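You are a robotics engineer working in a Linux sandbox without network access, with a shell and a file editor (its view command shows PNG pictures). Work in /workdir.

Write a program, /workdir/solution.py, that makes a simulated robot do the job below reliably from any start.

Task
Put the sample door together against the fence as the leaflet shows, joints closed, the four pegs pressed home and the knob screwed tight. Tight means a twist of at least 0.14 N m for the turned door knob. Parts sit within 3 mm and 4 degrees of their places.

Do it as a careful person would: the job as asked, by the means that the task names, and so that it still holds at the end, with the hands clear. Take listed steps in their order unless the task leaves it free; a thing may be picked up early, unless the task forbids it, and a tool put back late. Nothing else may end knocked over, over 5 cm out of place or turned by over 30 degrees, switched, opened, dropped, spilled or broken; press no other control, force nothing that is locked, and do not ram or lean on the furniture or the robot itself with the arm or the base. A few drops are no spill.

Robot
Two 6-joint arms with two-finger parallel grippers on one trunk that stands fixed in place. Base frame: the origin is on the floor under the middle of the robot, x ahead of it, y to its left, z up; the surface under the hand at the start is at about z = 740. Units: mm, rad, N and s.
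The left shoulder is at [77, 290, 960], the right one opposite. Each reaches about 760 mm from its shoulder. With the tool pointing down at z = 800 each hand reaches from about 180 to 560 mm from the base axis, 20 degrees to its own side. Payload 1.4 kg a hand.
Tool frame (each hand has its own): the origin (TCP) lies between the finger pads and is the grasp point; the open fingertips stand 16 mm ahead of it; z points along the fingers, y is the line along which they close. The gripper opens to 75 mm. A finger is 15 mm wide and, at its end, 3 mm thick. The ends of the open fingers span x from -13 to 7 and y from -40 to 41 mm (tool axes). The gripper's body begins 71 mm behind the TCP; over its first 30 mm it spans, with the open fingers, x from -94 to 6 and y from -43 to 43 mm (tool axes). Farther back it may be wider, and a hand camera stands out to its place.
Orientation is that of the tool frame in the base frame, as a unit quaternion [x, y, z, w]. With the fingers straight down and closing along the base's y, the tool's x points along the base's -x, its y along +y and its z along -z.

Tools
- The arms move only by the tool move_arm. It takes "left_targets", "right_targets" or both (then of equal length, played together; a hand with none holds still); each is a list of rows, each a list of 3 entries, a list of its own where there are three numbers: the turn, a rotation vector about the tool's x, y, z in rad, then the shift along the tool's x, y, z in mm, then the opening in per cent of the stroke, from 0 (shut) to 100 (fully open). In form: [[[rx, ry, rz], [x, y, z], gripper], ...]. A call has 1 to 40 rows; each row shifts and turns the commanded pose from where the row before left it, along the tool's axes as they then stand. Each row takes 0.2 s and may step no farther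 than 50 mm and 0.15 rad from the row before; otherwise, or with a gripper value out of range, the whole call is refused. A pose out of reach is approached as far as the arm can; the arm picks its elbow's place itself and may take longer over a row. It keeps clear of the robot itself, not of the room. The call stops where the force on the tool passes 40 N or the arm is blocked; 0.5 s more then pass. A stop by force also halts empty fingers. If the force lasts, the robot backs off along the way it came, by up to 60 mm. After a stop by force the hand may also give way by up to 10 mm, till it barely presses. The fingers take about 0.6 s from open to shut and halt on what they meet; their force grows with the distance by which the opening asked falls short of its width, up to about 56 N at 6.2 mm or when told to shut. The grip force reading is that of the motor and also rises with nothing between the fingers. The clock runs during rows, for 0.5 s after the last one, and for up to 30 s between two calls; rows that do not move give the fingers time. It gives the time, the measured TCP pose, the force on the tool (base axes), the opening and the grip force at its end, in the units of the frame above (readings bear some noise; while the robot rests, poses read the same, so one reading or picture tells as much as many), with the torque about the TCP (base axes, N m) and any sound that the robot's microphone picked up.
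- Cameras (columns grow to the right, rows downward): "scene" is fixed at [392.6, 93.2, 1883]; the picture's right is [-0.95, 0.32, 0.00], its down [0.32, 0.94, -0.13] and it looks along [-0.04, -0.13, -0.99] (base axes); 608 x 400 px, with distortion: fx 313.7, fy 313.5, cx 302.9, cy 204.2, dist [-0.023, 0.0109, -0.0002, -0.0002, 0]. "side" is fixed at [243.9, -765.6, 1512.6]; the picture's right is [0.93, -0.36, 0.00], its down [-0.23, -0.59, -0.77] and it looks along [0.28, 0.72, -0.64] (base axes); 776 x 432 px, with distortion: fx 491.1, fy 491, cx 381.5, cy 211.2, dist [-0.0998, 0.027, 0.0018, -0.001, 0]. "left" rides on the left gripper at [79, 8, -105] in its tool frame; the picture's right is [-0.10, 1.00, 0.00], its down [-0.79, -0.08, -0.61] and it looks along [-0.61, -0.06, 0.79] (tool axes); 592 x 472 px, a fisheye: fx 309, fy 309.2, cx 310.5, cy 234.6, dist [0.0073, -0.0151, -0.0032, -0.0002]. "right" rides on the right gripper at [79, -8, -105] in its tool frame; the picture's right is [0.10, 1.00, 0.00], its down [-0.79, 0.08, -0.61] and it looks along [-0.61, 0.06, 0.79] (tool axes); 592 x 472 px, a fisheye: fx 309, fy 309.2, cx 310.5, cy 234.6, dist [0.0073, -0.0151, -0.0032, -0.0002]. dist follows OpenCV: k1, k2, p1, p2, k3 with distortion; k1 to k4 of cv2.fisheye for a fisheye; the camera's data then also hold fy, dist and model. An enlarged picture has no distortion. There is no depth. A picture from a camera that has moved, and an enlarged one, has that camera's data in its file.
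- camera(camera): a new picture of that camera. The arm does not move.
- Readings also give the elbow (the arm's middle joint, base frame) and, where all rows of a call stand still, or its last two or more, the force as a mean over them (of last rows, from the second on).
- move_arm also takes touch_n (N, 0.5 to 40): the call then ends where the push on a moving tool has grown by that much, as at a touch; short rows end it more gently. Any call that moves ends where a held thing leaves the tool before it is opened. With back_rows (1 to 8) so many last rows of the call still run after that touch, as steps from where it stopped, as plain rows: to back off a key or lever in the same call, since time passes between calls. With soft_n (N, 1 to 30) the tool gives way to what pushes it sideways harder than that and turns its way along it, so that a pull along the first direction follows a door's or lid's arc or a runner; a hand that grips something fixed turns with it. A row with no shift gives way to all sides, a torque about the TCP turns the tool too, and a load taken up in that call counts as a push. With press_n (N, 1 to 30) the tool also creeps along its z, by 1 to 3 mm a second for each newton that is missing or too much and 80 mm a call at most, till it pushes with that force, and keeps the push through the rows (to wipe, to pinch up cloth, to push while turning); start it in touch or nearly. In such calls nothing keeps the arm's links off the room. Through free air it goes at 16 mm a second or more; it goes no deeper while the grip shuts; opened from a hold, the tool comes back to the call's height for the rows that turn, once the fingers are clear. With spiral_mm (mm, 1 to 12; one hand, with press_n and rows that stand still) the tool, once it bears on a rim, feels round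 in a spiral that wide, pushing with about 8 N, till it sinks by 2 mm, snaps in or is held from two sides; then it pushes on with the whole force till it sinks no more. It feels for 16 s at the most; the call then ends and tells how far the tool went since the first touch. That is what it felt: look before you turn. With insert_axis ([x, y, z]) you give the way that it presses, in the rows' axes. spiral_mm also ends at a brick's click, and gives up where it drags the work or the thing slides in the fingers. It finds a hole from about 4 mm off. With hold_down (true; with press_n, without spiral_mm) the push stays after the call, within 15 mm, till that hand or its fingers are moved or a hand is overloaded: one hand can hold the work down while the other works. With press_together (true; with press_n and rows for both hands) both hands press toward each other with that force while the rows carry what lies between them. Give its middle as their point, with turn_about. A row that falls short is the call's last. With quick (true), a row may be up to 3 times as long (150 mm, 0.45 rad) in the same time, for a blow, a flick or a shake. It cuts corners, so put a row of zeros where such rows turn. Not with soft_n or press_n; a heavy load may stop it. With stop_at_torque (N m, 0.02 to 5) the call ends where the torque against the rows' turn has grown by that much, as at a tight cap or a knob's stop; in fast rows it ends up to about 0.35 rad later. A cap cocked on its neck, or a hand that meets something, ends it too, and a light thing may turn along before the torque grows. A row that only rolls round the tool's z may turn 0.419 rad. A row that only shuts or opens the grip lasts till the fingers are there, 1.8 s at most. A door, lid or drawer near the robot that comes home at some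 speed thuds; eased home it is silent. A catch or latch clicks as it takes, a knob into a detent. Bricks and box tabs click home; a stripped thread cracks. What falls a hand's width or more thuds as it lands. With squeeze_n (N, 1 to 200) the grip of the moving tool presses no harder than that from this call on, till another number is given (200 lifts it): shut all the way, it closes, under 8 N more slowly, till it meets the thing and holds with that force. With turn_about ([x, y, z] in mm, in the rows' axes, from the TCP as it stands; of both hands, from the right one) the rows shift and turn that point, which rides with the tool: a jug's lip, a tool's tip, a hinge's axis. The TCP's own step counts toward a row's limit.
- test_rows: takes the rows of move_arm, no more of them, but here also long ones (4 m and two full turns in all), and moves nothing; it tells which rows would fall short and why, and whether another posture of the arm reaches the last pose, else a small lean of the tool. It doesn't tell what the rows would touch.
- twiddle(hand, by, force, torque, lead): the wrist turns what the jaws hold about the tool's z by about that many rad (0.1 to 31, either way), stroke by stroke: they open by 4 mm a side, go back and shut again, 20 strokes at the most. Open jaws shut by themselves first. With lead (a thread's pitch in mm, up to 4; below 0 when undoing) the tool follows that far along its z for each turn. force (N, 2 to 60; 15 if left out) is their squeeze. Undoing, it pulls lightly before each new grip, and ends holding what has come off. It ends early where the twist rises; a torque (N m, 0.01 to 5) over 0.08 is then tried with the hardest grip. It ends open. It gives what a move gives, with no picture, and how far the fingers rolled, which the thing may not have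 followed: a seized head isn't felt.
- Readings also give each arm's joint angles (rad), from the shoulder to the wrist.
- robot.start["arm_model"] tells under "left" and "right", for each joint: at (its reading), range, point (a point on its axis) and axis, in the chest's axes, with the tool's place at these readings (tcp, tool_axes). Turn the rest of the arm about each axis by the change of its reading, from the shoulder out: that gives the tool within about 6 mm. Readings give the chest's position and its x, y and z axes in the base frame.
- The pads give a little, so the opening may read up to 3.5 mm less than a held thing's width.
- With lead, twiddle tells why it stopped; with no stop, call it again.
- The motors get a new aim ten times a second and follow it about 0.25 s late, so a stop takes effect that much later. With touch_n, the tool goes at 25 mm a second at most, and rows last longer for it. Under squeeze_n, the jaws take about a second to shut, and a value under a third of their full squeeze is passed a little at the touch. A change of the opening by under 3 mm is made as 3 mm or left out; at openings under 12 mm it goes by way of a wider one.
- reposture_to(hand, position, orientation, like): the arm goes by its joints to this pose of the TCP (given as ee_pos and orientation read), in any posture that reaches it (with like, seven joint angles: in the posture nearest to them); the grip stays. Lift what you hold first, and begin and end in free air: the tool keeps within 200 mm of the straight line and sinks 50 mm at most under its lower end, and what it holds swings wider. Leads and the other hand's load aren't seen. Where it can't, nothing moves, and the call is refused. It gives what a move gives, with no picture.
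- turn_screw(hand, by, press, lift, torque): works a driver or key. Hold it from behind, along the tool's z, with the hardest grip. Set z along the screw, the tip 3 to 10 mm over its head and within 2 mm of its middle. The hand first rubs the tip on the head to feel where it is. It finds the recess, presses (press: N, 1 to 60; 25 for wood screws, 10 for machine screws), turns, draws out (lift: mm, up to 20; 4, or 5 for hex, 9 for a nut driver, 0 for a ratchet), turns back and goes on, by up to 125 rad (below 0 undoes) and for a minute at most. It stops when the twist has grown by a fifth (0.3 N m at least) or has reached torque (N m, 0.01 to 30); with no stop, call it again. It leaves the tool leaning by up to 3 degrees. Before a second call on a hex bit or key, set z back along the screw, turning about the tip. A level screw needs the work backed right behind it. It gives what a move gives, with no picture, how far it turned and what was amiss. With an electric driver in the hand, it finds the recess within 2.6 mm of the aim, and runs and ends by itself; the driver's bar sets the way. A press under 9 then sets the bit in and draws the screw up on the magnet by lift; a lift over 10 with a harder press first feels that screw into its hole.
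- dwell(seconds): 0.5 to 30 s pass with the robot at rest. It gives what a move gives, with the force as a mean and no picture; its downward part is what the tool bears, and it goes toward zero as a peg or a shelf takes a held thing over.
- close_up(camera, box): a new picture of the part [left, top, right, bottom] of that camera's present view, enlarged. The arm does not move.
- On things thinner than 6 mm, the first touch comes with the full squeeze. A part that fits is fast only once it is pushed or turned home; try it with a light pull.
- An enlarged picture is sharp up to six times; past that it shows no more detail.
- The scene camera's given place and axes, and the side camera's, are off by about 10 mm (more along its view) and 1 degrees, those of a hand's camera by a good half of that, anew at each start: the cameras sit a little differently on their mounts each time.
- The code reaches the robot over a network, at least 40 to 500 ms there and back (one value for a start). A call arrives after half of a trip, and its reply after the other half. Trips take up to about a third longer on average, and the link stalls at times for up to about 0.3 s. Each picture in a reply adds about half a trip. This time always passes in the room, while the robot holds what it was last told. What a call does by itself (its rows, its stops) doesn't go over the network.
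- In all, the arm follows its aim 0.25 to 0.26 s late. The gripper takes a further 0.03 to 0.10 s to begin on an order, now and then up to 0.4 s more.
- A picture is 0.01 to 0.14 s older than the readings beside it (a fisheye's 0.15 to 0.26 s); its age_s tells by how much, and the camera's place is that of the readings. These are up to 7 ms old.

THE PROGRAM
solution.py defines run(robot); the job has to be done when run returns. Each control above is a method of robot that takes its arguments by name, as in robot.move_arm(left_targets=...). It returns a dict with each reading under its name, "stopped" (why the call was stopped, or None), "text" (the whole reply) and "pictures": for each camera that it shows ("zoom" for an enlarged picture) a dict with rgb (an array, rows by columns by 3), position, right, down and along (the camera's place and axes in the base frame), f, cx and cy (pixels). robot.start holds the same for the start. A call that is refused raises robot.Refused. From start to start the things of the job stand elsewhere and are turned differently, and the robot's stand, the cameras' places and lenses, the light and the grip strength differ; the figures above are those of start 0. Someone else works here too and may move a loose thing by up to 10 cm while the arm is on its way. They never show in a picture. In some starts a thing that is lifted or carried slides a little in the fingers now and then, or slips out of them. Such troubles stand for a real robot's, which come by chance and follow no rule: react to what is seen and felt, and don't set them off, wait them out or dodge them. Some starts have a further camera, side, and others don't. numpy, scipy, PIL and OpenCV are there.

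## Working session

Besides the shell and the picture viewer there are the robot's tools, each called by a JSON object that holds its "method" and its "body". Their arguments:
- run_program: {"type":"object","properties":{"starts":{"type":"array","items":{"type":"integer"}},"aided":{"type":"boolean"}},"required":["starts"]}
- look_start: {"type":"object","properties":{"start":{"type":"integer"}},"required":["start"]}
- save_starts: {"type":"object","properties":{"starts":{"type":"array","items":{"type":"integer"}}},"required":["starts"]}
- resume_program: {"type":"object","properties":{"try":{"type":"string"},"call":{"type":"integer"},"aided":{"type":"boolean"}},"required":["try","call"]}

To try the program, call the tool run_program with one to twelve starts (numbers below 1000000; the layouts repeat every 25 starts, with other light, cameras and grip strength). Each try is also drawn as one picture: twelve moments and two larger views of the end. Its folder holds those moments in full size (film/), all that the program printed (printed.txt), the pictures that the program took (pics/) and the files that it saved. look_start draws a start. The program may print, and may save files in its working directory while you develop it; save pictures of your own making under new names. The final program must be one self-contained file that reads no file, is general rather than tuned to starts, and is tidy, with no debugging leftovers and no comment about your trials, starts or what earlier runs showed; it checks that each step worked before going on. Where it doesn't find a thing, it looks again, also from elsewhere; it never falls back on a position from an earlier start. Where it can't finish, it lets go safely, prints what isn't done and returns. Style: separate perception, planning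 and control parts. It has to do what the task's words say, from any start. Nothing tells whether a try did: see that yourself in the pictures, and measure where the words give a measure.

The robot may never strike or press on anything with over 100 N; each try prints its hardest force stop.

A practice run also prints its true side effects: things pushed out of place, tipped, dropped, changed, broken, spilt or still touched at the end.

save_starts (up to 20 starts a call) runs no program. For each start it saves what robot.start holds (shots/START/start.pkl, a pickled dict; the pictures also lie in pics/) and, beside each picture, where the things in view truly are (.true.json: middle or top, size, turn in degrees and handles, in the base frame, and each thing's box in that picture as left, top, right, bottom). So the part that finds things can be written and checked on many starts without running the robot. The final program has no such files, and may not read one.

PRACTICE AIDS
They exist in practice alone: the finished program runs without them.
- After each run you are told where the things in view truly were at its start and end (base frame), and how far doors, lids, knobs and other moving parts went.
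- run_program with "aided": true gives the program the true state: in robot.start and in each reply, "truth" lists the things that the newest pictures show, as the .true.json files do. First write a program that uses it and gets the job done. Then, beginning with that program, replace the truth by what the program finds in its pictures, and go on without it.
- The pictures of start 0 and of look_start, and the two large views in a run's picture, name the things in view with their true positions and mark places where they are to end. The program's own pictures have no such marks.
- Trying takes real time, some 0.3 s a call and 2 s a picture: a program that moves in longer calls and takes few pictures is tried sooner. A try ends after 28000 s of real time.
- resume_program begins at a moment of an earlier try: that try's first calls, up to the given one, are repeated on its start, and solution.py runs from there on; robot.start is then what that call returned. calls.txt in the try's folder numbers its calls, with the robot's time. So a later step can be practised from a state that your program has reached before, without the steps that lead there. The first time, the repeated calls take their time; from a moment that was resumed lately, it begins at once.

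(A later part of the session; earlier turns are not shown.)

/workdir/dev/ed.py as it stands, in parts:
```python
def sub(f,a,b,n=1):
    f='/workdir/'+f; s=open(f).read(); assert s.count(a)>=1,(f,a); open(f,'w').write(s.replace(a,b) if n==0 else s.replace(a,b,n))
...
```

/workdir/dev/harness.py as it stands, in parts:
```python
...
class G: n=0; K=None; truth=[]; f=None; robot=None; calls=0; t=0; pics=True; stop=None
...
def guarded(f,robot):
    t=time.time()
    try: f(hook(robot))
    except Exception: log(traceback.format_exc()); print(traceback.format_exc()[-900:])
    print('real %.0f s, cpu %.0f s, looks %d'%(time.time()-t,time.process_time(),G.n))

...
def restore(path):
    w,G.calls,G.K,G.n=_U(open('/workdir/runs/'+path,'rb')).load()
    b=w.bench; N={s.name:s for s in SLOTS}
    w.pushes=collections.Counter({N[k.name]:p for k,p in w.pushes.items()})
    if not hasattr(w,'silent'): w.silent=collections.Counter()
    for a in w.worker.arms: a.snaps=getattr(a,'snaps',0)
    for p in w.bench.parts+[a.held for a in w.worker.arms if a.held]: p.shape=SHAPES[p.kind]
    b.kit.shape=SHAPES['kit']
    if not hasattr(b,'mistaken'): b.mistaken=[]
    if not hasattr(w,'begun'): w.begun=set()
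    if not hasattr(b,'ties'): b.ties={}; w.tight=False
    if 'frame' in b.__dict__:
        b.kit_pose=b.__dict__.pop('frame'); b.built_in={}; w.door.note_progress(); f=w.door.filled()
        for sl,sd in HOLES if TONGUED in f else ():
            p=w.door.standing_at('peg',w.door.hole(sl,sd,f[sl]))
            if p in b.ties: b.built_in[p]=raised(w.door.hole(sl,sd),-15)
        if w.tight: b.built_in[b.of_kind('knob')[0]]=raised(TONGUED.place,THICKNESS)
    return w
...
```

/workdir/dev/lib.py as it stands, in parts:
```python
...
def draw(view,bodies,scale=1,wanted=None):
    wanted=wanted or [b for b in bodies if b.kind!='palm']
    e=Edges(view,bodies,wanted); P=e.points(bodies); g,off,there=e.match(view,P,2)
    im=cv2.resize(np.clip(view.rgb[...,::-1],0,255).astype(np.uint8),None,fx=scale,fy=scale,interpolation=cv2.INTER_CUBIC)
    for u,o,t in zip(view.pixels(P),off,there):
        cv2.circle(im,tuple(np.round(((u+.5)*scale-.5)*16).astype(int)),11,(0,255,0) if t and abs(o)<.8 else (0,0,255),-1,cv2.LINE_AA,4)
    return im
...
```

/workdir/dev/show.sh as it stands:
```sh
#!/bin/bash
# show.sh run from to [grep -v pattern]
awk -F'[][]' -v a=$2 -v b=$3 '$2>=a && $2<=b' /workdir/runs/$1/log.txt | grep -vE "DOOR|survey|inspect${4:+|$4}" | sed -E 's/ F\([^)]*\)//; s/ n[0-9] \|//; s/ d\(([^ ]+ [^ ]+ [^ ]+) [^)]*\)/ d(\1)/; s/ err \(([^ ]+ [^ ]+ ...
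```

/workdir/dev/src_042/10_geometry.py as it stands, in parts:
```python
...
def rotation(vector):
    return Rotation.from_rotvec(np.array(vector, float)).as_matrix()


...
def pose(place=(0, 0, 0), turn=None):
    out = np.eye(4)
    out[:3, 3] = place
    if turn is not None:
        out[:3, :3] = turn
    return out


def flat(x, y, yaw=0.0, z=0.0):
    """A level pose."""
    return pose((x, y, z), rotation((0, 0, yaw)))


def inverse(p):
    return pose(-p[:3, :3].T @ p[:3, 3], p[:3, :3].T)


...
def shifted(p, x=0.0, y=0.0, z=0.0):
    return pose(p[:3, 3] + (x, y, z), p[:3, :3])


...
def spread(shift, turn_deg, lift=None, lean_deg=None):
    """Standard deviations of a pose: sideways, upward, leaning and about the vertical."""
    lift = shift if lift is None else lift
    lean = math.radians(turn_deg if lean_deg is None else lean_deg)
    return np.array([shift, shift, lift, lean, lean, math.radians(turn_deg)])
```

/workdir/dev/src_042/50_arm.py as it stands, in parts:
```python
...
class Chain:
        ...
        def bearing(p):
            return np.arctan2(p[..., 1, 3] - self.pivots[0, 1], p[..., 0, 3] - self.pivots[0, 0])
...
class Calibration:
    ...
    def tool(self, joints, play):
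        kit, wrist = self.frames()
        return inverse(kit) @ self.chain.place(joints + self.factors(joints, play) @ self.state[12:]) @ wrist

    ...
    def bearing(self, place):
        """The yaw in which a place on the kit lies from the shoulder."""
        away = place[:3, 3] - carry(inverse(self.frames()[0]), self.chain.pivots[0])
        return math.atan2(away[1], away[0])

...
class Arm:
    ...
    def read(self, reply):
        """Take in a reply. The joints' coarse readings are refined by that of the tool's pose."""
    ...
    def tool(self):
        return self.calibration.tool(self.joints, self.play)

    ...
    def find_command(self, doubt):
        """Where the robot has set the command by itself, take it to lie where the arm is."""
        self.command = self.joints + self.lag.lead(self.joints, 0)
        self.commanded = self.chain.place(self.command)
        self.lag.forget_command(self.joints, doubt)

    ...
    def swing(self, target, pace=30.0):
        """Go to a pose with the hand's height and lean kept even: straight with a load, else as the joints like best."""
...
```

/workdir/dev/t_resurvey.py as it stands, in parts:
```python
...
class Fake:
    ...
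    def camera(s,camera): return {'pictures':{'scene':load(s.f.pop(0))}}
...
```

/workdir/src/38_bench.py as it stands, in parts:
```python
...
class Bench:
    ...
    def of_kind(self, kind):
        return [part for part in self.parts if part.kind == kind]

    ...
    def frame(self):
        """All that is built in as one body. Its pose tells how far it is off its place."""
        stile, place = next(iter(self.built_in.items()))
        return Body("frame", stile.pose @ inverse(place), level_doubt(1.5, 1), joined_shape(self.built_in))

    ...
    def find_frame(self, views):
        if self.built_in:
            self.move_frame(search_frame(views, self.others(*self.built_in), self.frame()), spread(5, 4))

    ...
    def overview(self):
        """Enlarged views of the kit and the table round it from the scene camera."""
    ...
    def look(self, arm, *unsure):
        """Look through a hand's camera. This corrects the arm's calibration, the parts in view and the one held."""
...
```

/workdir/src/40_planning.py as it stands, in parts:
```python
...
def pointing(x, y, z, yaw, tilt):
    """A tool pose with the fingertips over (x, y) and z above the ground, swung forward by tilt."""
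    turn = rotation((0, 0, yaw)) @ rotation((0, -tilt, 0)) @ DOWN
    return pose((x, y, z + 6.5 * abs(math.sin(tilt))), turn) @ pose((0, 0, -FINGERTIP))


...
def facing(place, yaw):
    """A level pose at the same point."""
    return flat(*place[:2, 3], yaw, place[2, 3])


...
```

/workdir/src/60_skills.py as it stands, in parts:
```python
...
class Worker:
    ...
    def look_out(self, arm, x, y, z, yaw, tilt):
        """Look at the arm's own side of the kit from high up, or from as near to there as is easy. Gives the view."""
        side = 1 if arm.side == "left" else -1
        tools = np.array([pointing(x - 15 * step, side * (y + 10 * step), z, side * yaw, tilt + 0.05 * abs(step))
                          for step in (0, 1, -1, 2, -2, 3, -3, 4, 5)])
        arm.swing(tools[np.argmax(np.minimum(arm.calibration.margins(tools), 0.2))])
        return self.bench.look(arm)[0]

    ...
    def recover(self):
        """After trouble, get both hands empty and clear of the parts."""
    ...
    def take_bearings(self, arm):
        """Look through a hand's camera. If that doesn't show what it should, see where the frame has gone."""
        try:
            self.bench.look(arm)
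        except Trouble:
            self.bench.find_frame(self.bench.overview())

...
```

```bash
cd /workdir; cat src/50_arm.py; sed -n 286,293p runs/037_start106/calls.txt | cut -c1-150
```

```text
# ----------------------------------------------------------------------------
# Control: the arms
# ----------------------------------------------------------------------------

JOINTS = [0, 1, 3, 4, 5, 6]
SHOULDER = 1
STIFFNESS = np.array([80.0, 80.0, 80.0, 10.0, 10.0, 10.0]) * 1000
FRICTION_LAG = np.radians([0.5, 1.8, 0.8, 1.0, 0.8, 0.8])
SLIP_NOISE = np.radians([0.1, 0.2, 0.3, 0.2, 0.15, 0.13])
SLIDING = np.radians([0.3, 0.15, 0.15, 0.15, 0.15, 0.15])
PLAY = np.radians(0.25)
WEIGHT_SAG = np.radians([0, 0.2, 0.2, 0.5, 0.5, 0.5])
USUAL_WEIGHTS = np.array([0, 8, 5, 0.6, 0, 0])
POSE_NOISE = spread(0.15, 0.1)
JOINT_NOISE = math.radians(0.03)
STRAIGHTEST_ELBOW = 0.6
LENS = (79, 0, -105, 1)
BASE_FRONT = 195.0
BASE_TOP = 865.0
CROSSING = 160.0
TIP = (0, 0, FINGERTIP)
NO_FORCE = np.zeros(3)
FULL_SQUEEZE = 200
PUSHING_PACE = 18.0


class Chain:
    """An arm's kinematics, as the robot states them."""

    def __init__(self, start, side):
        model = start["arm_model"][side]
        chest = pose(start["chest position"], Rotation.from_matrix(np.transpose(start["chest axes"])).as_matrix())
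        self.zero = np.array(model["at"])[JOINTS]
        self.low, self.high = np.array(model["range"])[JOINTS].T
        self.low[2] = STRAIGHTEST_ELBOW - 0.1
        self.pivots = carry(chest, np.array(model["point"])[JOINTS])
        self.axes = unit(np.array(model["axis"])[JOINTS]) @ chest[:3, :3].T
        self.screws = np.zeros((6, 4, 4))
        self.screws[:, :3, :3] = np.cross(np.eye(3), self.axes[:, None])
        self.screws[:, :3, 3] = np.cross(self.pivots, self.axes)
        self.tool = chest @ pose(model["tcp"], Rotation.from_matrix(np.transpose(model["tool_axes"])).as_matrix())

    def frames(self, joints):
        """The tool's pose, and each joint's axis and a point on it. Takes one set of joints or many."""
        angles = (joints - self.zero)[..., None, None]
        steps = np.eye(4) + np.sin(angles) * self.screws + (1 - np.cos(angles)) * (self.screws @ self.screws)
        links = np.stack(list(itertools.accumulate(np.moveaxis(steps, -3, 0), np.matmul)), axis=-3)
        axes, pivots = (np.einsum("...nij,nj->...ni", links[..., :3, :3], items) for items in (self.axes, self.pivots))
        return links[..., -1, :, :] @ self.tool, axes, pivots + links[..., :3, 3]

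    def place(self, joints):
        return self.frames(joints)[0]

    def jacobian(self, joints, point=(0, 0, 0)):
        """How a point of the tool shifts, and how the tool turns, with each joint."""
        tool, axes, pivots = self.frames(joints)
        return np.vstack([np.cross(axes, carry(tool, point) - pivots).T, axes.T])

    def guess(self, targets):
        """Joints that head the arm and the hand about the right way for these poses."""
        def bearing(p):
            return np.arctan2(p[..., 1, 3] - self.pivots[0, 1], p[..., 0, 3] - self.pivots[0, 0])
        swing = bearing(targets) - bearing(self.tool)
        turn = targets[..., :3, :3] @ self.tool[:3, :3].T
        yaw = np.arctan2(turn[..., 1, 0] - turn[..., 0, 1], turn[..., 0, 0] + turn[..., 1, 1])
        joints = np.tile(self.zero, (*swing.shape, 1))
        joints[..., 0] += swing * np.sign(self.axes[0, 2])
        joints[..., 5] = wrap(joints[..., 5] + (yaw - swing) * np.sign(self.axes[5, 2]))
        return joints

    def solve(self, targets, joints):
        """The joints for one pose or many, from nearby ones; NaN where there are none."""
        for _ in range(20):
            tool, axes, pivots = self.frames(joints)
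            turn = rotation_vector(targets[..., :3, :3] @ np.swapaxes(tool[..., :3, :3], -1, -2))
            error = np.concatenate([targets[..., :3, 3] - tool[..., :3, 3], 200 * turn], axis=-1)
            missed = np.linalg.norm(error, axis=-1, keepdims=True) > 0.005
            if not missed.any():
                break
            slopes = np.concatenate([np.cross(axes, tool[..., None, :3, 3] - pivots), 200 * axes], axis=-1)
            step = np.linalg.solve(slopes @ np.swapaxes(slopes, -1, -2) + 4 * np.eye(6), slopes @ error[..., None])[..., 0]
            joints = joints + step / np.maximum(1, np.abs(step).max(axis=-1, keepdims=True) / 0.5)
        return np.where(missed, np.nan, joints)

    def margin(self, joints):
        """How far the joints are from their ends, and the hand from where the robot won't let it go; below 0 if beyond.

        The hand's camera is kept off the robot's base, and the hand off the other arm's side.
        """
        tool = self.place(joints)
        lens = tool @ LENS
        clear = np.minimum(np.maximum(lens[..., 0] - BASE_FRONT, lens[..., 2] - BASE_TOP),
                           CROSSING + np.sign(self.pivots[0, 1]) * tool[..., 1, 3]) / 150
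        return np.nan_to_num(np.minimum(np.minimum(joints - self.low, self.high - joints).min(axis=-1), clear), nan=-1.0)

    def weights(self, joints):
        """About how the arm's own weight loads each joint (N m)."""
        tool, axes, pivots = self.frames(joints)
        masses = np.array([0, 1.4, 1.0, 0.45, 0.4, 0.8])
        centres = (pivots + np.vstack([pivots[1:], tool[:3, 3]])) / 2
        return np.array([masses[j:] @ np.cross(centres[j:] - pivots[j], (0, 0, -0.00981)) @ axes[j] for j in range(6)])


class Calibration:
    """Where an arm's tool truly is over the kit, learnt from its camera (a Kalman filter).

    The unknowns are the kit's pose, the tool's pose on the wrist, and for each
    joint an offset, its give under weight, its play and a passing error.
    """

    PASSING = np.radians([0.15, 0.1, 0.12, 0.15, 0.15, 0.15])

    def __init__(self, chain, kit):
        self.chain = chain
        self.kit = kit
        self.state = np.zeros(36)
        self.covariance = np.diag(np.concatenate([
            spread(20, 1.5, 2, 0.2), spread(4, 0.7), np.radians(np.full(6, 2.0)),
            (0.0001, 0.002, 0.002, 0.005, 0.01, 0.001), np.radians([0.25, 0.06, 0.08, 0.08, 0.08, 0.08]),
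            self.PASSING]) ** 2)
        self.seen_at = chain.zero

    def kept(self, joints):
        """How much of the passing error is left this far from the last picture."""
        return math.exp(-np.linalg.norm(joints - self.seen_at) / 0.5)

    def factors(self, joints, play):
        return np.hstack([np.eye(6), np.diag(self.chain.weights(joints)), np.diag(play), np.eye(6) * self.kept(joints)])

    def frames(self):
        return nudge(self.kit, self.state[:6]), nudge(np.eye(4), self.state[6:12])

    def tool(self, joints, play):
        kit, wrist = self.frames()
        return inverse(kit) @ self.chain.place(joints + self.factors(joints, play) @ self.state[12:]) @ wrist

    def true_joints(self, targets, near=None):
        kit, wrist = self.frames()
        targets = kit @ targets @ inverse(wrist)
        return self.chain.solve(targets, self.chain.guess(targets) if near is None else near)

    def joints(self, target, near, play):
        """The readings at which the tool truly has a pose; NaN if there are none."""
        true = self.true_joints(target, near)
        readings = true - self.factors(true, play) @ self.state[12:]
        return true - self.factors(readings, play) @ self.state[12:]

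    def margins(self, targets):
        """How far the joints would be from their ends at each of many poses."""
        return self.chain.margin(self.true_joints(targets) - self.state[12:18])

    def bearing(self, place):
        """The yaw in which a place on the kit lies from the shoulder."""
        away = place[:3, 3] - carry(inverse(self.frames()[0]), self.chain.pivots[0])
        return math.atan2(away[1], away[0])

    def expect(self, joints, play, mount):
        """Get ready for a picture from here. Gives the camera's pose and its covariance."""
        kept = self.kept(joints)
        self.state[30:] *= kept
        self.covariance[30:] *= kept
        self.covariance[:, 30:] *= kept
        self.covariance[30:, 30:] += np.diag(self.PASSING ** 2) * (1.2 - kept ** 2)
        self.seen_at = joints
        camera, state = self.tool(joints, play) @ mount, self.state
        self.slopes = np.empty((6, len(state)))
        for index, step in enumerate(1e-5 * np.eye(len(state))):
            self.state = state + step
            self.slopes[:, index] = gap(camera, self.tool(joints, play) @ mount) / 1e-5
        self.state, self.camera = state, camera
        return camera, self.slopes @ self.covariance @ self.slopes.T

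    def learn(self, camera, covariance):
        """Take in what the picture made of the expected camera."""
        expected = self.slopes @ self.covariance @ self.slopes.T
        gain = self.covariance @ self.slopes.T @ np.linalg.inv(expected)
        self.state = self.state + gain @ gap(self.camera, camera)
        self.covariance = self.covariance - gain @ (expected - covariance) @ gain.T


class Lag:
    """By how much each joint stays behind its command (a Kalman filter).

    The unknowns are how far the robot's command lies from where it is thought to be,
    each joint's bias and its lag from friction (both in part from the arm's weight).
    """

    def __init__(self, chain):
        self.chain = chain
        self.state = np.r_[np.zeros(18), FRICTION_LAG, np.zeros(6)]
        self.covariance = np.diag(np.r_[np.zeros(6), np.radians(np.full(6, 0.15)), WEIGHT_SAG, 0.25 * FRICTION_LAG,
                                        WEIGHT_SAG] ** 2)

    def factors(self, joints, direction):
        weights = self.chain.weights(joints)
        return np.hstack([np.eye(6), np.diag(weights), np.diag(direction),
                          np.diag(direction * (np.abs(weights) - USUAL_WEIGHTS))])

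    def lead(self, joints, direction):
        return self.factors(joints, direction * np.ones(6)) @ self.state[6:]

    def twists(self, joints):
        _, axes, pivots = self.chain.frames(joints)
        return np.vstack([np.cross(pivots, axes).T, axes.T])

    def forget_command(self, joints, doubt):
        twists = self.twists(joints) * doubt
        self.covariance[:6] = self.covariance[:, :6] = 0
        self.covariance[:6, :6] = twists @ twists.T

    def learn(self, joints, lag, direction, way):
        """Take in the lag after a move, and give the correction for the commanded pose.

        Direction tells which way each joint slid last (0 if it stuck). A lag
        that is far from the expected one comes from a touch and counts little.
        """
        self.covariance[6:12, 6:12] += np.eye(6) * math.radians(0.02 + 0.1 * min(way, 1.0)) ** 2
        rows = np.hstack([-np.linalg.inv(self.twists(joints)), self.factors(joints, direction)])
        noise = np.diag(np.where(direction != 0, SLIP_NOISE, FRICTION_LAG) ** 2)
        expected, surprise = rows @ self.covariance @ rows.T, lag - rows @ self.state
        oddness = surprise @ np.linalg.solve(expected + noise, surprise)
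        gain = self.covariance @ rows.T @ np.linalg.inv(expected + noise * max(1.0, oddness / 20) ** 2)
        self.state = self.state + gain @ surprise
        self.covariance = self.covariance - gain @ rows @ self.covariance
        correction = pose(self.state[:3].copy(), rotation(self.state[3:6]))
        self.state[:6] = 0
        return correction


class Arm:
    """Moves one hand to true poses over the kit, in spite of soft joints with friction."""

    def __init__(self, robot, side):
        self.robot = robot
        self.side = side
        self.chain = Chain(robot.start, side)
        self.lag = Lag(self.chain)
        self.play = np.zeros(6)
        self.snaps = 0
        self.joints = np.array(robot.start[f"{side}_joint angles"])[JOINTS]
        self.read(robot.start)
        self.find_command(SLIP_NOISE)
        self.grip = 100.0
        self.calibration = None
        self.stated_mount = inverse(self.reading) @ stated_pose(robot.start["pictures"][side])
        self.mount = None
        self.held = None
        self.hold = None
        self.parked = False

    def read(self, reply):
        """Take in a reply. The joints' coarse readings are refined by that of the tool's pose."""
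        joints = np.array(reply[f"{self.side}_joint angles"])[JOINTS]
        tool = pose(reply[f"{self.side}_ee_pos"], Rotation.from_quat(reply[f"{self.side}_orientation"]).as_matrix())
        slopes = self.chain.jacobian(joints) / POSE_NOISE[:, None]
        joints += np.linalg.solve(slopes.T @ slopes + np.eye(6) / JOINT_NOISE ** 2,
                                  slopes.T @ (gap(self.chain.place(joints), tool) / POSE_NOISE))
        self.pass_through(joints)
        self.opening = reply[f"{self.side}_gripper_width"]
        self.reading = tool
        self.snaps += "snap" in str(reply.get("heard"))
        self.reply = reply

    def pass_through(self, joints):
        self.play = np.clip(self.play + (joints - self.joints) / PLAY, -1, 1)
        self.joints = joints

    @property
    def tool(self):
        return self.calibration.tool(self.joints, self.play)

    @property
    def is_shut(self):
        return self.opening < 3

    @property
    def load(self):
        """The pose of what the hand holds."""
        return self.tool @ self.hold

    def joints_for(self, target, near=None):
        joints = self.calibration.joints(target, near, self.play)
        if self.chain.margin(joints) < 0:
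            raise Trouble(f"the {self.side} arm can't reach {np.round(target[:3, 3])}")
        return joints

    def slopes(self, point, joints=None):
        """How a point of the tool shifts over the kit, and how the tool turns, with each joint."""
        slopes = self.chain.jacobian(self.joints if joints is None else joints, point)
        return twice(self.calibration.frames()[0][:3, :3].T) @ slopes

    def plunge(self, point):
        """Where a point of the tool goes for each mm of height as the shoulder alone turns."""
        way = self.slopes(point)[:3, SHOULDER]
        return way / way[2]

    def leaning(self, joints, force, point):
        """By how much the joints have to be led so that a point of the tool pushes with a force (and a torque, N mm)."""
        return self.slopes(point, joints)[:len(force)].T @ force / STIFFNESS

    @property
    def twist(self):
        """The torque (N m) against a clockwise turn about the vertical, with the arm's own friction."""
        return self.reply[f"{self.side}_torque"][2]

    def row(self, target):
        """The row that takes the command to a pose, rounded as the robot takes it."""
        step = inverse(self.commanded) @ target
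        turn, shift = rotation_vector(step[:3, :3]).round(4), step[:3, 3].round(1)
        self.commanded = self.commanded @ pose(shift, rotation(turn))
        return [turn.tolist(), shift.tolist(), float(self.grip)]

    def send(self, commands, rest=0, **options):
        """Run through joint commands, one a row, and stand still for some more rows."""
        rows, stride = [], 3.2 if options.get("quick") else 1
        for command in commands:
            whole = gap(self.commanded, self.chain.place(command))
            count = int(max(np.linalg.norm(whole[:3]) / 40, np.linalg.norm(whole[3:]) / 0.13) / stride) + 1
            rows += [self.row(self.chain.place(joints)) for joints in np.linspace(self.command, command, count + 1)[1:]]
            self.command = command
        rows += [[[0, 0, 0], [0, 0, 0], float(self.grip)]] * rest
        for first in range(0, len(rows), 40):
            self.read(self.robot.move_arm(**{f"{self.side}_targets": rows[first:first + 40]}, **options))
            trouble = self.reply["stopped"] or any("out of reach" in key for key in self.reply)
            if trouble:
                self.find_command(2 * FRICTION_LAG)
            if trouble and (commands or self.held or "left the tool" not in str(self.reply["stopped"])):
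                raise Trouble(f"the {self.side} arm stopped short: {self.reply['stopped'] or 'out of reach'}")
            if self.held and self.is_shut:
                raise Trouble(f"the {self.held.kind} has slipped out of the {self.side} hand")

    def find_command(self, doubt):
        """Where the robot has set the command by itself, take it to lie where the arm is."""
        self.command = self.joints + self.lag.lead(self.joints, 0)
        self.commanded = self.chain.place(self.command)
        self.lag.forget_command(self.joints, doubt)

    def run(self, path, force=None, point=TIP):
        """Follow a path of joint readings. Each joint that is to move is led by its lag, the others rest in the middle.

        A move in touch has a force, with which a point of the tool pushes.
        """
        stops = np.vstack([self.joints, *path])
        directions = np.sign(np.diff(stops, axis=0)) * (np.abs(np.diff(stops, axis=0)) > 1e-5)
        if len(path) > 1:
            path, directions = stops, np.vstack([directions[0], directions])
        self.send([joints + self.lag.lead(joints, direction) + (0 if force is None else self.leaning(joints, force, point))
                   for joints, direction in zip(path, directions)], rest=1)
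        moved = (self.joints - np.where(directions[-1] > 0, stops.min(axis=0), stops.max(axis=0))) * directions[-1]
        self.play = np.where(moved > 2 * PLAY, directions[-1], self.play)
        if force is None:
            slid, way = np.where(moved > SLIDING, directions[-1], 0), float(np.linalg.norm(self.joints - stops[0]))
            self.commanded = self.lag.learn(self.joints, self.command - self.joints, slid, way) @ self.commanded
            self.command = self.chain.solve(self.commanded, self.command)

    def swing(self, target, pace=30.0):
        """Go to a pose with the hand's height and lean kept even: straight with a load, else as the joints like best."""
        start, goal = self.tool, self.joints_for(target)
        count = int(1.3 * max(np.linalg.norm(gap(start, target)[:3]), 300 * np.abs(goal - self.joints).max()) / pace) + 3
        shares = np.arange(1, count + 1) / count
        leans = [pose((0, 0, end[2, 3]), rotation((0, 0, -heading(end))) @ end[:3, :3]) for end in (start, target)]
        path = []
        for share in 0.3 * shares + 0.7 * (3 * shares ** 2 - 2 * shares ** 3):
            plain = self.joints + share * (goal - self.joints)
            tool = self.calibration.tool(plain, self.play)
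            over = (blend(start, target, share) if self.held else tool)[:2, 3]
            even = self.calibration.joints(flat(*over, heading(tool)) @ blend(*leans, share), plain, self.play)
            path.append(even if self.chain.margin(even) > 0 else plain)
        self.run(path)
        if np.linalg.norm(self.error(target)[:3]) > 8:
            self.lag.forget_command(self.joints, 2 * FRICTION_LAG)

    def trace(self, targets, force=None, point=TIP):
        path = [self.joints]
        for target in targets:
            path.append(self.joints_for(target, path[-1]))
        self.run(path[1:], force, point)

    def line(self, target, pace=8.0, force=None, point=TIP):
        """Move the tool straight to a pose."""
        start = self.tool
        whole = gap(start, target)
        count = int(max(np.linalg.norm(whole[:3]), 150 * np.linalg.norm(whole[3:])) / pace) + 1
        self.trace([blend(start, target, share) for share in np.arange(1, count + 1) / count], force, point)

    def orbit(self, start, centre, angle, rise=0.0, force=None):
        """From a pose, turn the tool about the vertical through a point and raise it on the way."""
        count = int(abs(angle) / 0.125) + 1
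        self.trace([flat(*centre[:2], share * angle, share * rise) @ shifted(start, *-centre[:2])
                    for share in np.arange(1, count + 1) / count], force, carry(inverse(start), centre))

    def dip(self, depth, point):
        """Lower a point of the tool by the shoulder alone. That way is exact, as no other joint slips."""
        step = np.eye(6)[SHOULDER] * -depth / self.slopes(point)[2, SHOULDER]
        self.run([self.joints + step * share for share in (0.33, 0.67, 1)], NO_FORCE)

    def drive(self, start, end, direction, limit, tolerance, force):
        """Push something along with the fingertips, from one pose of the tool till they are close to another.

        The push grows as the hand is held back, up to a limit, and the hand is led back to its line as it strays.
        With a force, the push ends that much firmer.
        """
        length = gap(start @ pose(TIP), end @ pose(TIP))[:3] @ direction
        push, lead = 0.0, np.zeros(3)
        for _ in range(40):
            left = self.error(end, TIP)[:3] @ direction
            if left < tolerance or push > limit:
                break
            rest = max(left - PUSHING_PACE, 0.3 * left - tolerance, 0)
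            target = shifted(blend(end, start, min(rest / max(length, 0.01), 1)), *direction * min(length - rest, 0))
            self.line(shifted(target, *lead), 5, push * direction)
            error = self.error(target, TIP)[:3]
            give = direction @ self.slopes(TIP)[:3] @ self.leaning(self.joints, direction, TIP)
            push += 0.7 * (error @ direction) / give
            lead = np.clip(lead + 0.5 * (error - direction * (error @ direction)), -5, 5)
        if force and left < tolerance + 2:
            self.line(shifted(end, *(lead + direction)), 5, (np.clip(push, 0, 3) + force) * direction)

    def can_push(self, joints, force, point):
        """Whether the robot lets the command stay as far beyond the arm as this push needs."""
        lead = gap(self.chain.place(joints), self.chain.place(joints + self.leaning(joints, force, point)))
        return np.linalg.norm(lead[:3]) < 116 and np.linalg.norm(lead[3:]) < math.radians(15.3)

    def push(self, joints, force, point):
        """Push on something fixed, which the tool touches with the joints at these readings."""
        self.send([joints + self.lag.lead(joints, 0) + self.leaning(joints, force, point)], rest=1)

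    def thrust(self, joints, steady, peak, point):
        """From a steady push, push harder for a moment."""
        low, high = (joints + self.lag.lead(joints, 0) + self.leaning(joints, force, point) for force in (steady, peak))
        self.send([high, high, low, low], quick=True)

    def relax(self):
        self.run([self.joints], NO_FORCE)

    def error(self, target, point=(0, 0, 0)):
        """The step that would bring a point of the tool to where the target has it."""
        return gap(self.tool @ pose(point), target @ pose(point))

    def measure(self, tolerance, point, dipping):
        """Turns an error into shares of the tolerance. Before a dip, what counts sideways is where the dip would end."""
        scale = np.eye(6)
        if dipping:
            scale[:2, 2] = -self.plunge(point)[:2]
        return scale / tolerance[:, None]

    def correction(self, error, measure, point):
        """The joint steps likeliest to bring an error within its tolerance. Each joint that moves adds its slip."""
        slopes, wanted = measure @ self.slopes(point), measure @ error
        options = []
        for chosen in np.array(list(itertools.product((False, True), repeat=6)))[1:]:
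            step = np.zeros(6)
            step[chosen] = np.linalg.lstsq(slopes[:, chosen], wanted, rcond=None)[0]
            left = wanted - slopes @ step
            scatter = np.linalg.norm(slopes * SLIP_NOISE * np.where(chosen, 1, 0.15), axis=1)
            options.append((np.prod(ndtr((1 - left) / scatter) - ndtr((-1 - left) / scatter)), step))
        return max(options, key=lambda option: option[0])[1]

    def is_at(self, target, tolerance, point=(0, 0, 0), dipping=False):
        return np.abs(self.measure(tolerance, point, dipping) @ self.error(target, point)).max() <= 1

    def settle(self, target, tolerance, point=(0, 0, 0), dipping=False, tries=8):
        """Correct the pose till a point of the tool is within the tolerance, which widens a little with each try.

        A joint that hasn't moved is led a little farther the next time.
        """
        extra = np.zeros(6)
        for attempt in range(tries):
            if self.is_at(target, tolerance * (1 + 0.08 * attempt), point, dipping):
                return
            step = self.correction(self.error(target, point), self.measure(tolerance, point, dipping), point)
            extra *= extra * step > 0
            before = self.joints
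            self.run([before + step + extra])
            stuck = (np.abs(step) > 2 * SLIDING) & ((self.joints - before) * step < 0.3 * step ** 2)
            most = FRICTION_LAG * (0.5 if dipping else 1)
            extra = np.clip(extra + stuck * np.sign(step) * 2 * SLIDING, -most, most)
        error = self.error(target, point)
        if np.linalg.norm(error[:3]) > 5:
            raise Trouble(f"the {self.side} hand is held back by {error[:3].round()} mm")

    def set_opening(self, opening):
        self.grip = float(np.clip(100 * opening / STROKE, 0, 100))
        self.send([], 2)

    def shut(self, squeeze=FULL_SQUEEZE):
        self.grip = 0.0
        self.send([], 2, squeeze_n=squeeze)

    def picture(self):
        """A picture from the hand's camera, taken at rest."""
        for _ in range(3):
            picture = self.robot.camera(camera=self.side)["pictures"][self.side]
            drift = gap(self.reading, stated_pose(picture) @ inverse(self.stated_mount))
            if np.all(np.abs(drift) < spread(2, 0.6)):
                break
            self.send([], 1)
        return picture
286 596.3 s move_arm
287 596.6 s camera
288 599.0 s move_arm
289 600.9 s move_arm
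290 605.6 s move_arm
291 605.8 s camera
292 609.2 s move_arm
293 609.4 s camera
```

```bash
cd /workdir && cat > solution.py <<'EOF'
import sys; sys.path.insert(0,'/workdir/dev')
from harness import *
def go(robot):
    j=restore('037_start106/cp_268.pkl'); G.calls=290; b=j.bench; a=j.worker.arms[0]
    a.read(robot.start); a.find_command(2*FRICTION_LAG); a.grip=0.0; a.parked=False
    p=min(b.of_kind('board'),key=lambda p:np.linalg.norm(p.pose[:2,3]-(93,307))); b.parts.remove(p)
    T=pose((95.4,308.8,20.4),rotation((0,0,np.radians(-89.6)))@rotation((0,-np.radians(10.1),0))@DOWN)
    a.held,a.hold=p,inverse(T)@flat(92.7,306.7); p.doubt=spread(1.5,1.5)
    j.task='laying board 4'
    try: b.look(a)
    except Trouble as e: print(e); j.worker.recover()
    G.stop=lambda j,st: G.calls>700 or (st and 'tongued' in st[0])
    j.run()
def run(robot): guarded(go, robot)
EOF
```

```text
(no output)
```

{"method": "resume_program", "body": {"try": "037_start106", "call": 290, "aided": true}}

```text
start 106: the program ran to its end; ended at 625 s after 12 calls; force stops 0; side effects: none; picture: runs/045_start106/film.png
truly, at the start (base frame, mm): tongued stile middle [344.0, -325.0, 771.0], turned 90.0 degrees; tenoned rail middle [500.0, -235.0, 766.0], turned -90.0 degrees; tenoned rail middle [500.0, -310.0, 766.0], turned -90.0 degrees; tongued board middle [354.0, 177.0, 766.0], turned -96.0 degrees; tongued board middle [424.0, 275.0, 766.0], turned -90.0 degrees; tongued board middle [498.0, 275.0, 766.0], turned -90.0 degrees; tongued board middle [572.0, 275.0, 766.0], turned -90.0 degrees; walnut peg middle [465.0, -405.0, 776.0], turned 0.0 degrees; walnut peg middle [503.0, -405.0, 776.0], turned 0.0 degrees; walnut peg middle [541.0,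 -405.0, 776.0], turned 0.0 degrees; walnut peg middle [579.0, -405.0, 776.0], turned 0.0 degrees; turned door knob middle [422.0, -364.0, 771.0], turned -117.0 degrees; sample door kit board middle [460.0, -30.0, 755.0], turned -90.0 degrees; grooved stile middle [572.0, -30.0, 766.0], turned -90.0 degrees
truly, at the end (base frame, mm): tongued stile middle [344.0, -325.0, 771.0], turned 90.0 degrees; tenoned rail middle [343.0, -40.0, 766.0], turned 135.0 degrees; tenoned rail middle [497.0, -200.0, 766.0], turned -45.0 degrees; tongued board middle [461.0, -79.0, 766.0], turned -46.0 degrees; tongued board middle [435.0, -104.0, 766.0], turned -46.0 degrees; tongued board middle [410.0, -130.0, 766.0], turned -46.0 degrees; tongued board middle [365.0, -31.0, 784.0], turned -89.0 degrees; walnut peg middle [465.0, -405.0, 776.0], turned 0.0 degrees; walnut peg middle [503.0, -405.0, 776.0], turned 0.0 degrees; walnut peg middle [541.0, -405.0, 776.0], turned 0.0 degrees; walnut peg middle [579.0, -405.0, 776.0], turned 0.0 degrees; turned door knob middle [422.0, -364.0, 771.0], turned -116.0 degrees; sample door kit board middle [460.0, -30.0, 755.0], turned -90.0 degrees; grooved stile middle [485.0, -54.0, 766.0], turned -46.0 degrees; sample door leaflet middle [764.0, 28.0, 873.0], turned -95.0 degrees
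the kit doesn't show as expected in the left camera
 (most recent call last):
  File "/workdir/dev/harness.py", line 91, in guarded
    try: f(hook(robot))
         ~^^^^^^^^^^^^^
  File "solution.py", line 11, in go
    except Trouble as e: print(e); j.worker.recover()
                                   ~~~~~~~~~~~~~~~~^^
  File "/workdir/src/60_skills.py", line 442, in recover
    self.unload(arm)
    ~~~~~~~~~~~^^^^^
  File "/workdir/src/60_skills.py", line 471, in unload
    return self.let_go(arm)
           ~~~~~~~~~~~^^^^^
  File "/workdir/src/60_skills.py", line 232, in let_go
    self.bench.look(arm, part)
    ~~~~~~~~~~~~~~~^^^^^^^^^^^
  File "/workdir/dev/harness.py", line 40, in g
    try: r=f(self,*a,**k)
           ~^^^^^^^^^^^^^
  File "/workdir/src/38_bench.py", line 207, in look
    raise Trouble(f"the kit doesn't show as expected in the {arm.side} camera")
lib.Trouble: the kit doesn't show as expected in the left camera

real 52 s, cpu 13 s, looks 70
```

```bash
cd /workdir; W=200 dev/show.sh 045_start106 290 900 'line|settle|dip|swing' | head -120
```

```text
[291] look TROUBLE the kit doesn't show as expected in the left camera
[293] look TROUBLE the kit doesn't show as expected in the left camera
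[298] look TROUBLE the kit doesn't show as expected in the left camera
[302] look TROUBLE the kit doesn't show as expected in the left camera
[302] Traceback (most recent call last):
```

```bash
cd /workdir && ls runs/045_start106/pics | tail -12; cat runs/045_start106/log.txt | cut -c1-200 | head -20; cat > /tmp/t45.py <<'EOF'
import sys; sys.path.insert(0,'/workdir/dev')
from t_resurvey import *
fs=sorted(glob.glob('/workdir/runs/045_start106/pics/*.png'))
k=max(i for i,f in enumerate(fs) if f.endswith('scene.png'))
j=restore('037_start106/cp_268.pkl'); b=j.bench; b.robot=Fake(fs[k:k+4])
p=min(b.of_kind('board'),key=lambda p:np.linalg.norm(p.pose[:2,3]-(93,307))); b.parts.remove(p)
ex=lib.examine
def spy(v,bs,body):
    r=ex(v,bs,body)
    if body.kind=='frame': print(f'{r[0]:.2f}{ps(body.pose)}')
    return r
lib.examine=spy; V=b.overview(); b.find_frame(V)
a=draw(V[1],b.bodies,1.0); c=cv2.imread(fs[k+4]); 
cv2.imwrite('/tmp/m.jpg',np.hstack([cv2.copyMakeBorder(a,0,472-a.shape[0],0,0,0),c]))
EOF
python3 /tmp/t45.py
```

```text
339_scene.json
339_scene.png
340_zoom.json
340_zoom.png
341_zoom.json
341_zoom.png
342_zoom.json
342_zoom.png
343_left.json
343_left.png
347_left.json
347_left.png
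[291] look TROUBLE the kit doesn't show as expected in the left camera
[293] look TROUBLE the kit doesn't show as expected in the left camera
[298] look TROUBLE the kit doesn't show as expected in the left camera
[299] line (-104.4 11.5 23.6 -89.9 8.4) err (-5.5 9.4 -15.2 0.8 1.4 -0.5) F(0.2 0.9 12.1) load (-101.5 0.3 18.3 0.3 1.0)
[301] line (-94.3 1.5 67.9 -89.2 9.2) err (-2.5 2.9 7.0 0.2 0.1 0.1) F(0.5 -0.2 -0.6)
[302] look TROUBLE the kit doesn't show as expected in the left camera
[302] Traceback (most recent call last):
  File "solution.py", line 10, in go
    try: b.look(a)
         ~~~~~~^^^
  File "/workdir/dev/harness.py", line 40, in g
    try: r=f(self,*a,**k)
           ~^^^^^^^^^^^^^
  File "/workdir/src/38_bench.py", line 207, in look
    raise Trouble(f"the kit doesn't show as expected in the {arm.side} camera")
lib.Trouble: the kit doesn't show as expected in the left camera

During handling of the above exception, another exception occurred:

Traceback (most recent call last):
0.01(1.4 -26.2 -0.1 -0.3 0.0)
0.27(-55.1 -103.9 0.0 44.5 0.0)
0.03(-34.1 -46.8 -0.0 15.6 0.0)
0.06(120.9 -16.9 -0.0 -78.2 0.0)
0.04(-15.7 -101.2 0.0 15.5 0.0)
```

View /tmp/m.jpg

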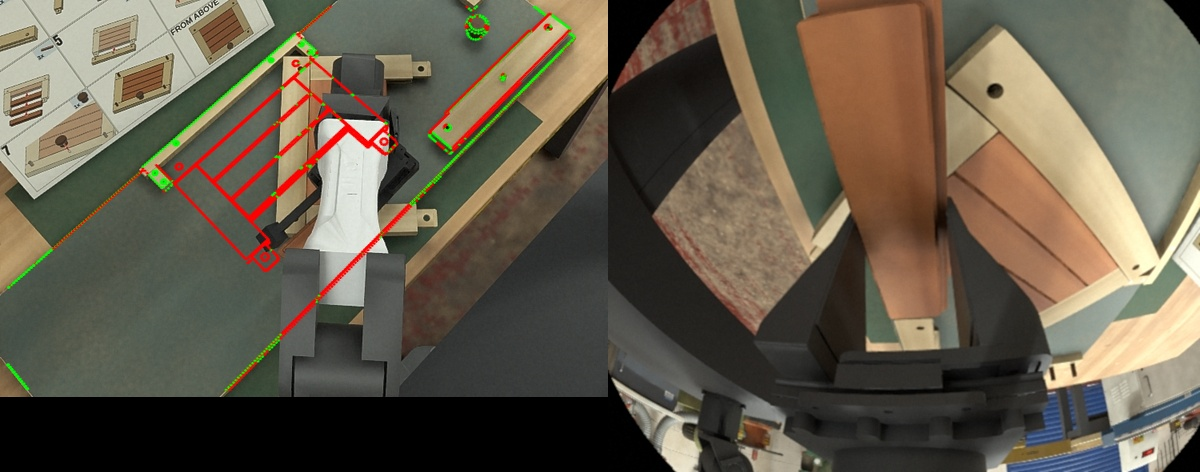

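```bash
cd /workdir && cat > /tmp/e4.py <<'EOF'
import sys; sys.path.insert(0,'/workdir/dev')
from ed import *
sub('src/60_skills.py','''        """Look through a hand's camera. If that doesn't show what it should, see where the frame has gone."""
        try:
            self.bench.look(arm)
        except Trouble:
''','''        """Look through a hand's camera. If that doesn't show what it should, stand aside and look for the frame."""
        try:
            self.bench.look(arm)
        except Trouble:
            aside = flat(-40, 300 * arm.sign)
            turn = arm.calibration.bearing(aside) - arm.calibration.bearing(arm.tool)
            arm.swing(facing(aside, turn) @ shifted(arm.tool, *-arm.tool[:2, 3]))
''')
sub('src/60_skills.py','''        side = 1 if arm.side == "left" else -1
        tools = np.array([pointing(x - 15 * step, side * (y + 10 * step), z, side * yaw, tilt + 0.05 * abs(step))''',
'''        tools = np.array([pointing(x - 15 * step, arm.sign * (y + 10 * step), z, arm.sign * yaw, tilt + 0.05 * abs(step))''')
sub('src/50_arm.py','''        self.side = side
        self.chain''','''        self.side = side
        self.sign = 1 if side == "left" else -1
        self.chain''')
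sub('dev/harness.py',"a.snaps=getattr(a,'snaps',0)","a.snaps=getattr(a,'snaps',0); a.sign=1 if a.side=='left' else -1")
EOF
python3 /tmp/e4.py
```

```text
(no output)
```

{"method": "resume_program", "body": {"try": "037_start106", "call": 290, "aided": true}}

```text
start 106: the program ran to its end; ended at 1407 s after 389 calls; force stops 0; side effects: none; picture: runs/046_start106/film.png
truly, at the start (base frame, mm): tongued stile middle [344.0, -325.0, 771.0], turned 90.0 degrees; tenoned rail middle [500.0, -235.0, 766.0], turned -90.0 degrees; tenoned rail middle [500.0, -310.0, 766.0], turned -90.0 degrees; tongued board middle [354.0, 177.0, 766.0], turned -96.0 degrees; tongued board middle [424.0, 275.0, 766.0], turned -90.0 degrees; tongued board middle [498.0, 275.0, 766.0], turned -90.0 degrees; tongued board middle [572.0, 275.0, 766.0], turned -90.0 degrees; walnut peg middle [465.0, -405.0, 776.0], turned 0.0 degrees; walnut peg middle [503.0, -405.0, 776.0], turned 0.0 degrees; walnut peg middle [541.0, -405.0, 776.0], turned 0.0 degrees; walnut peg middle [579.0, -405.0, 776.0], turned 0.0 degrees; turned door knob middle [422.0, -364.0, 771.0], turned -117.0 degrees; sample door kit board middle [460.0, -30.0, 755.0], turned -90.0 degrees; grooved stile middle [572.0, -30.0, 766.0], turned -90.0 degrees
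truly, at the end (base frame, mm): tongued stile middle [344.0, -325.0, 771.0], turned 90.0 degrees; tenoned rail middle [368.0, 21.0, 766.0], turned 116.0 degrees; tenoned rail middle [466.0, -182.0, 766.0], turned -62.0 degrees; tongued board middle [451.0, -63.0, 766.0], turned -56.0 degrees; tongued board middle [418.0, -80.0, 766.0], turned -55.0 degrees; tongued board middle [384.0, -97.0, 766.0], turned -55.0 degrees; tongued board middle [420.0, 272.0, 766.0], turned 0.0 degrees; walnut peg middle [465.0, -405.0, 776.0], turned 0.0 degrees; walnut peg middle [503.0, -405.0, 776.0], turned 0.0 degrees; walnut peg middle [541.0, -405.0, 776.0], turned 0.0 degrees; walnut peg middle [579.0, -405.0, 776.0], turned 0.0 degrees; turned door knob middle [422.0, -364.0, 771.0], turned -116.0 degrees
the kit doesn't show as expected in the left camera
While bringing the frame back to the fence: the frame isn't where it was.
While bringing the frame back to the fence: the frame isn't where it was.
While bringing the frame back to the fence: the frame isn't where it was.
While bringing the frame back to the fence: the frame isn't where it was.
While bringing the frame back to the fence: the frame isn't where it was.
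While bringing the frame back to the fence: the frame isn't where it was.
While clearing the board out of the way: the right hand is held back by [  2.   1. -16.] mm.
While clearing the grooved stile out of the way: the grooved stile is stuck.
While clearing the board out of the way: the right hand is held back by [ -1.   0. -16.] mm.
While clearing the board out of the way: the right hand is held back by [ -0.   1. -15.] mm.
While clearing the board out of the way: the right hand is held back by [ -0.   1. -16.] mm.
While clearing the board out of the way: the right hand is held back by [ -0.   1. -15.] mm.
While clearing the board out of the way: the right hand is held back by [  0.  -1. -15.] mm.
While clearing the board out of the way: the right hand is held back by [  1.   0. -15.] mm.
While clearing the board out of the way: the right hand is held back by [ -1.   1. -15.] mm.
While clearing the board out of the way: the right hand is held back by [ -1.   2. -15.] mm.
While clearing the board out of the way: the right hand is held back by [  1.   1. -15.] mm.
Not done: clearing the board out of the way and the steps after it.
real 1194 s, cpu 185 s, looks 111
```

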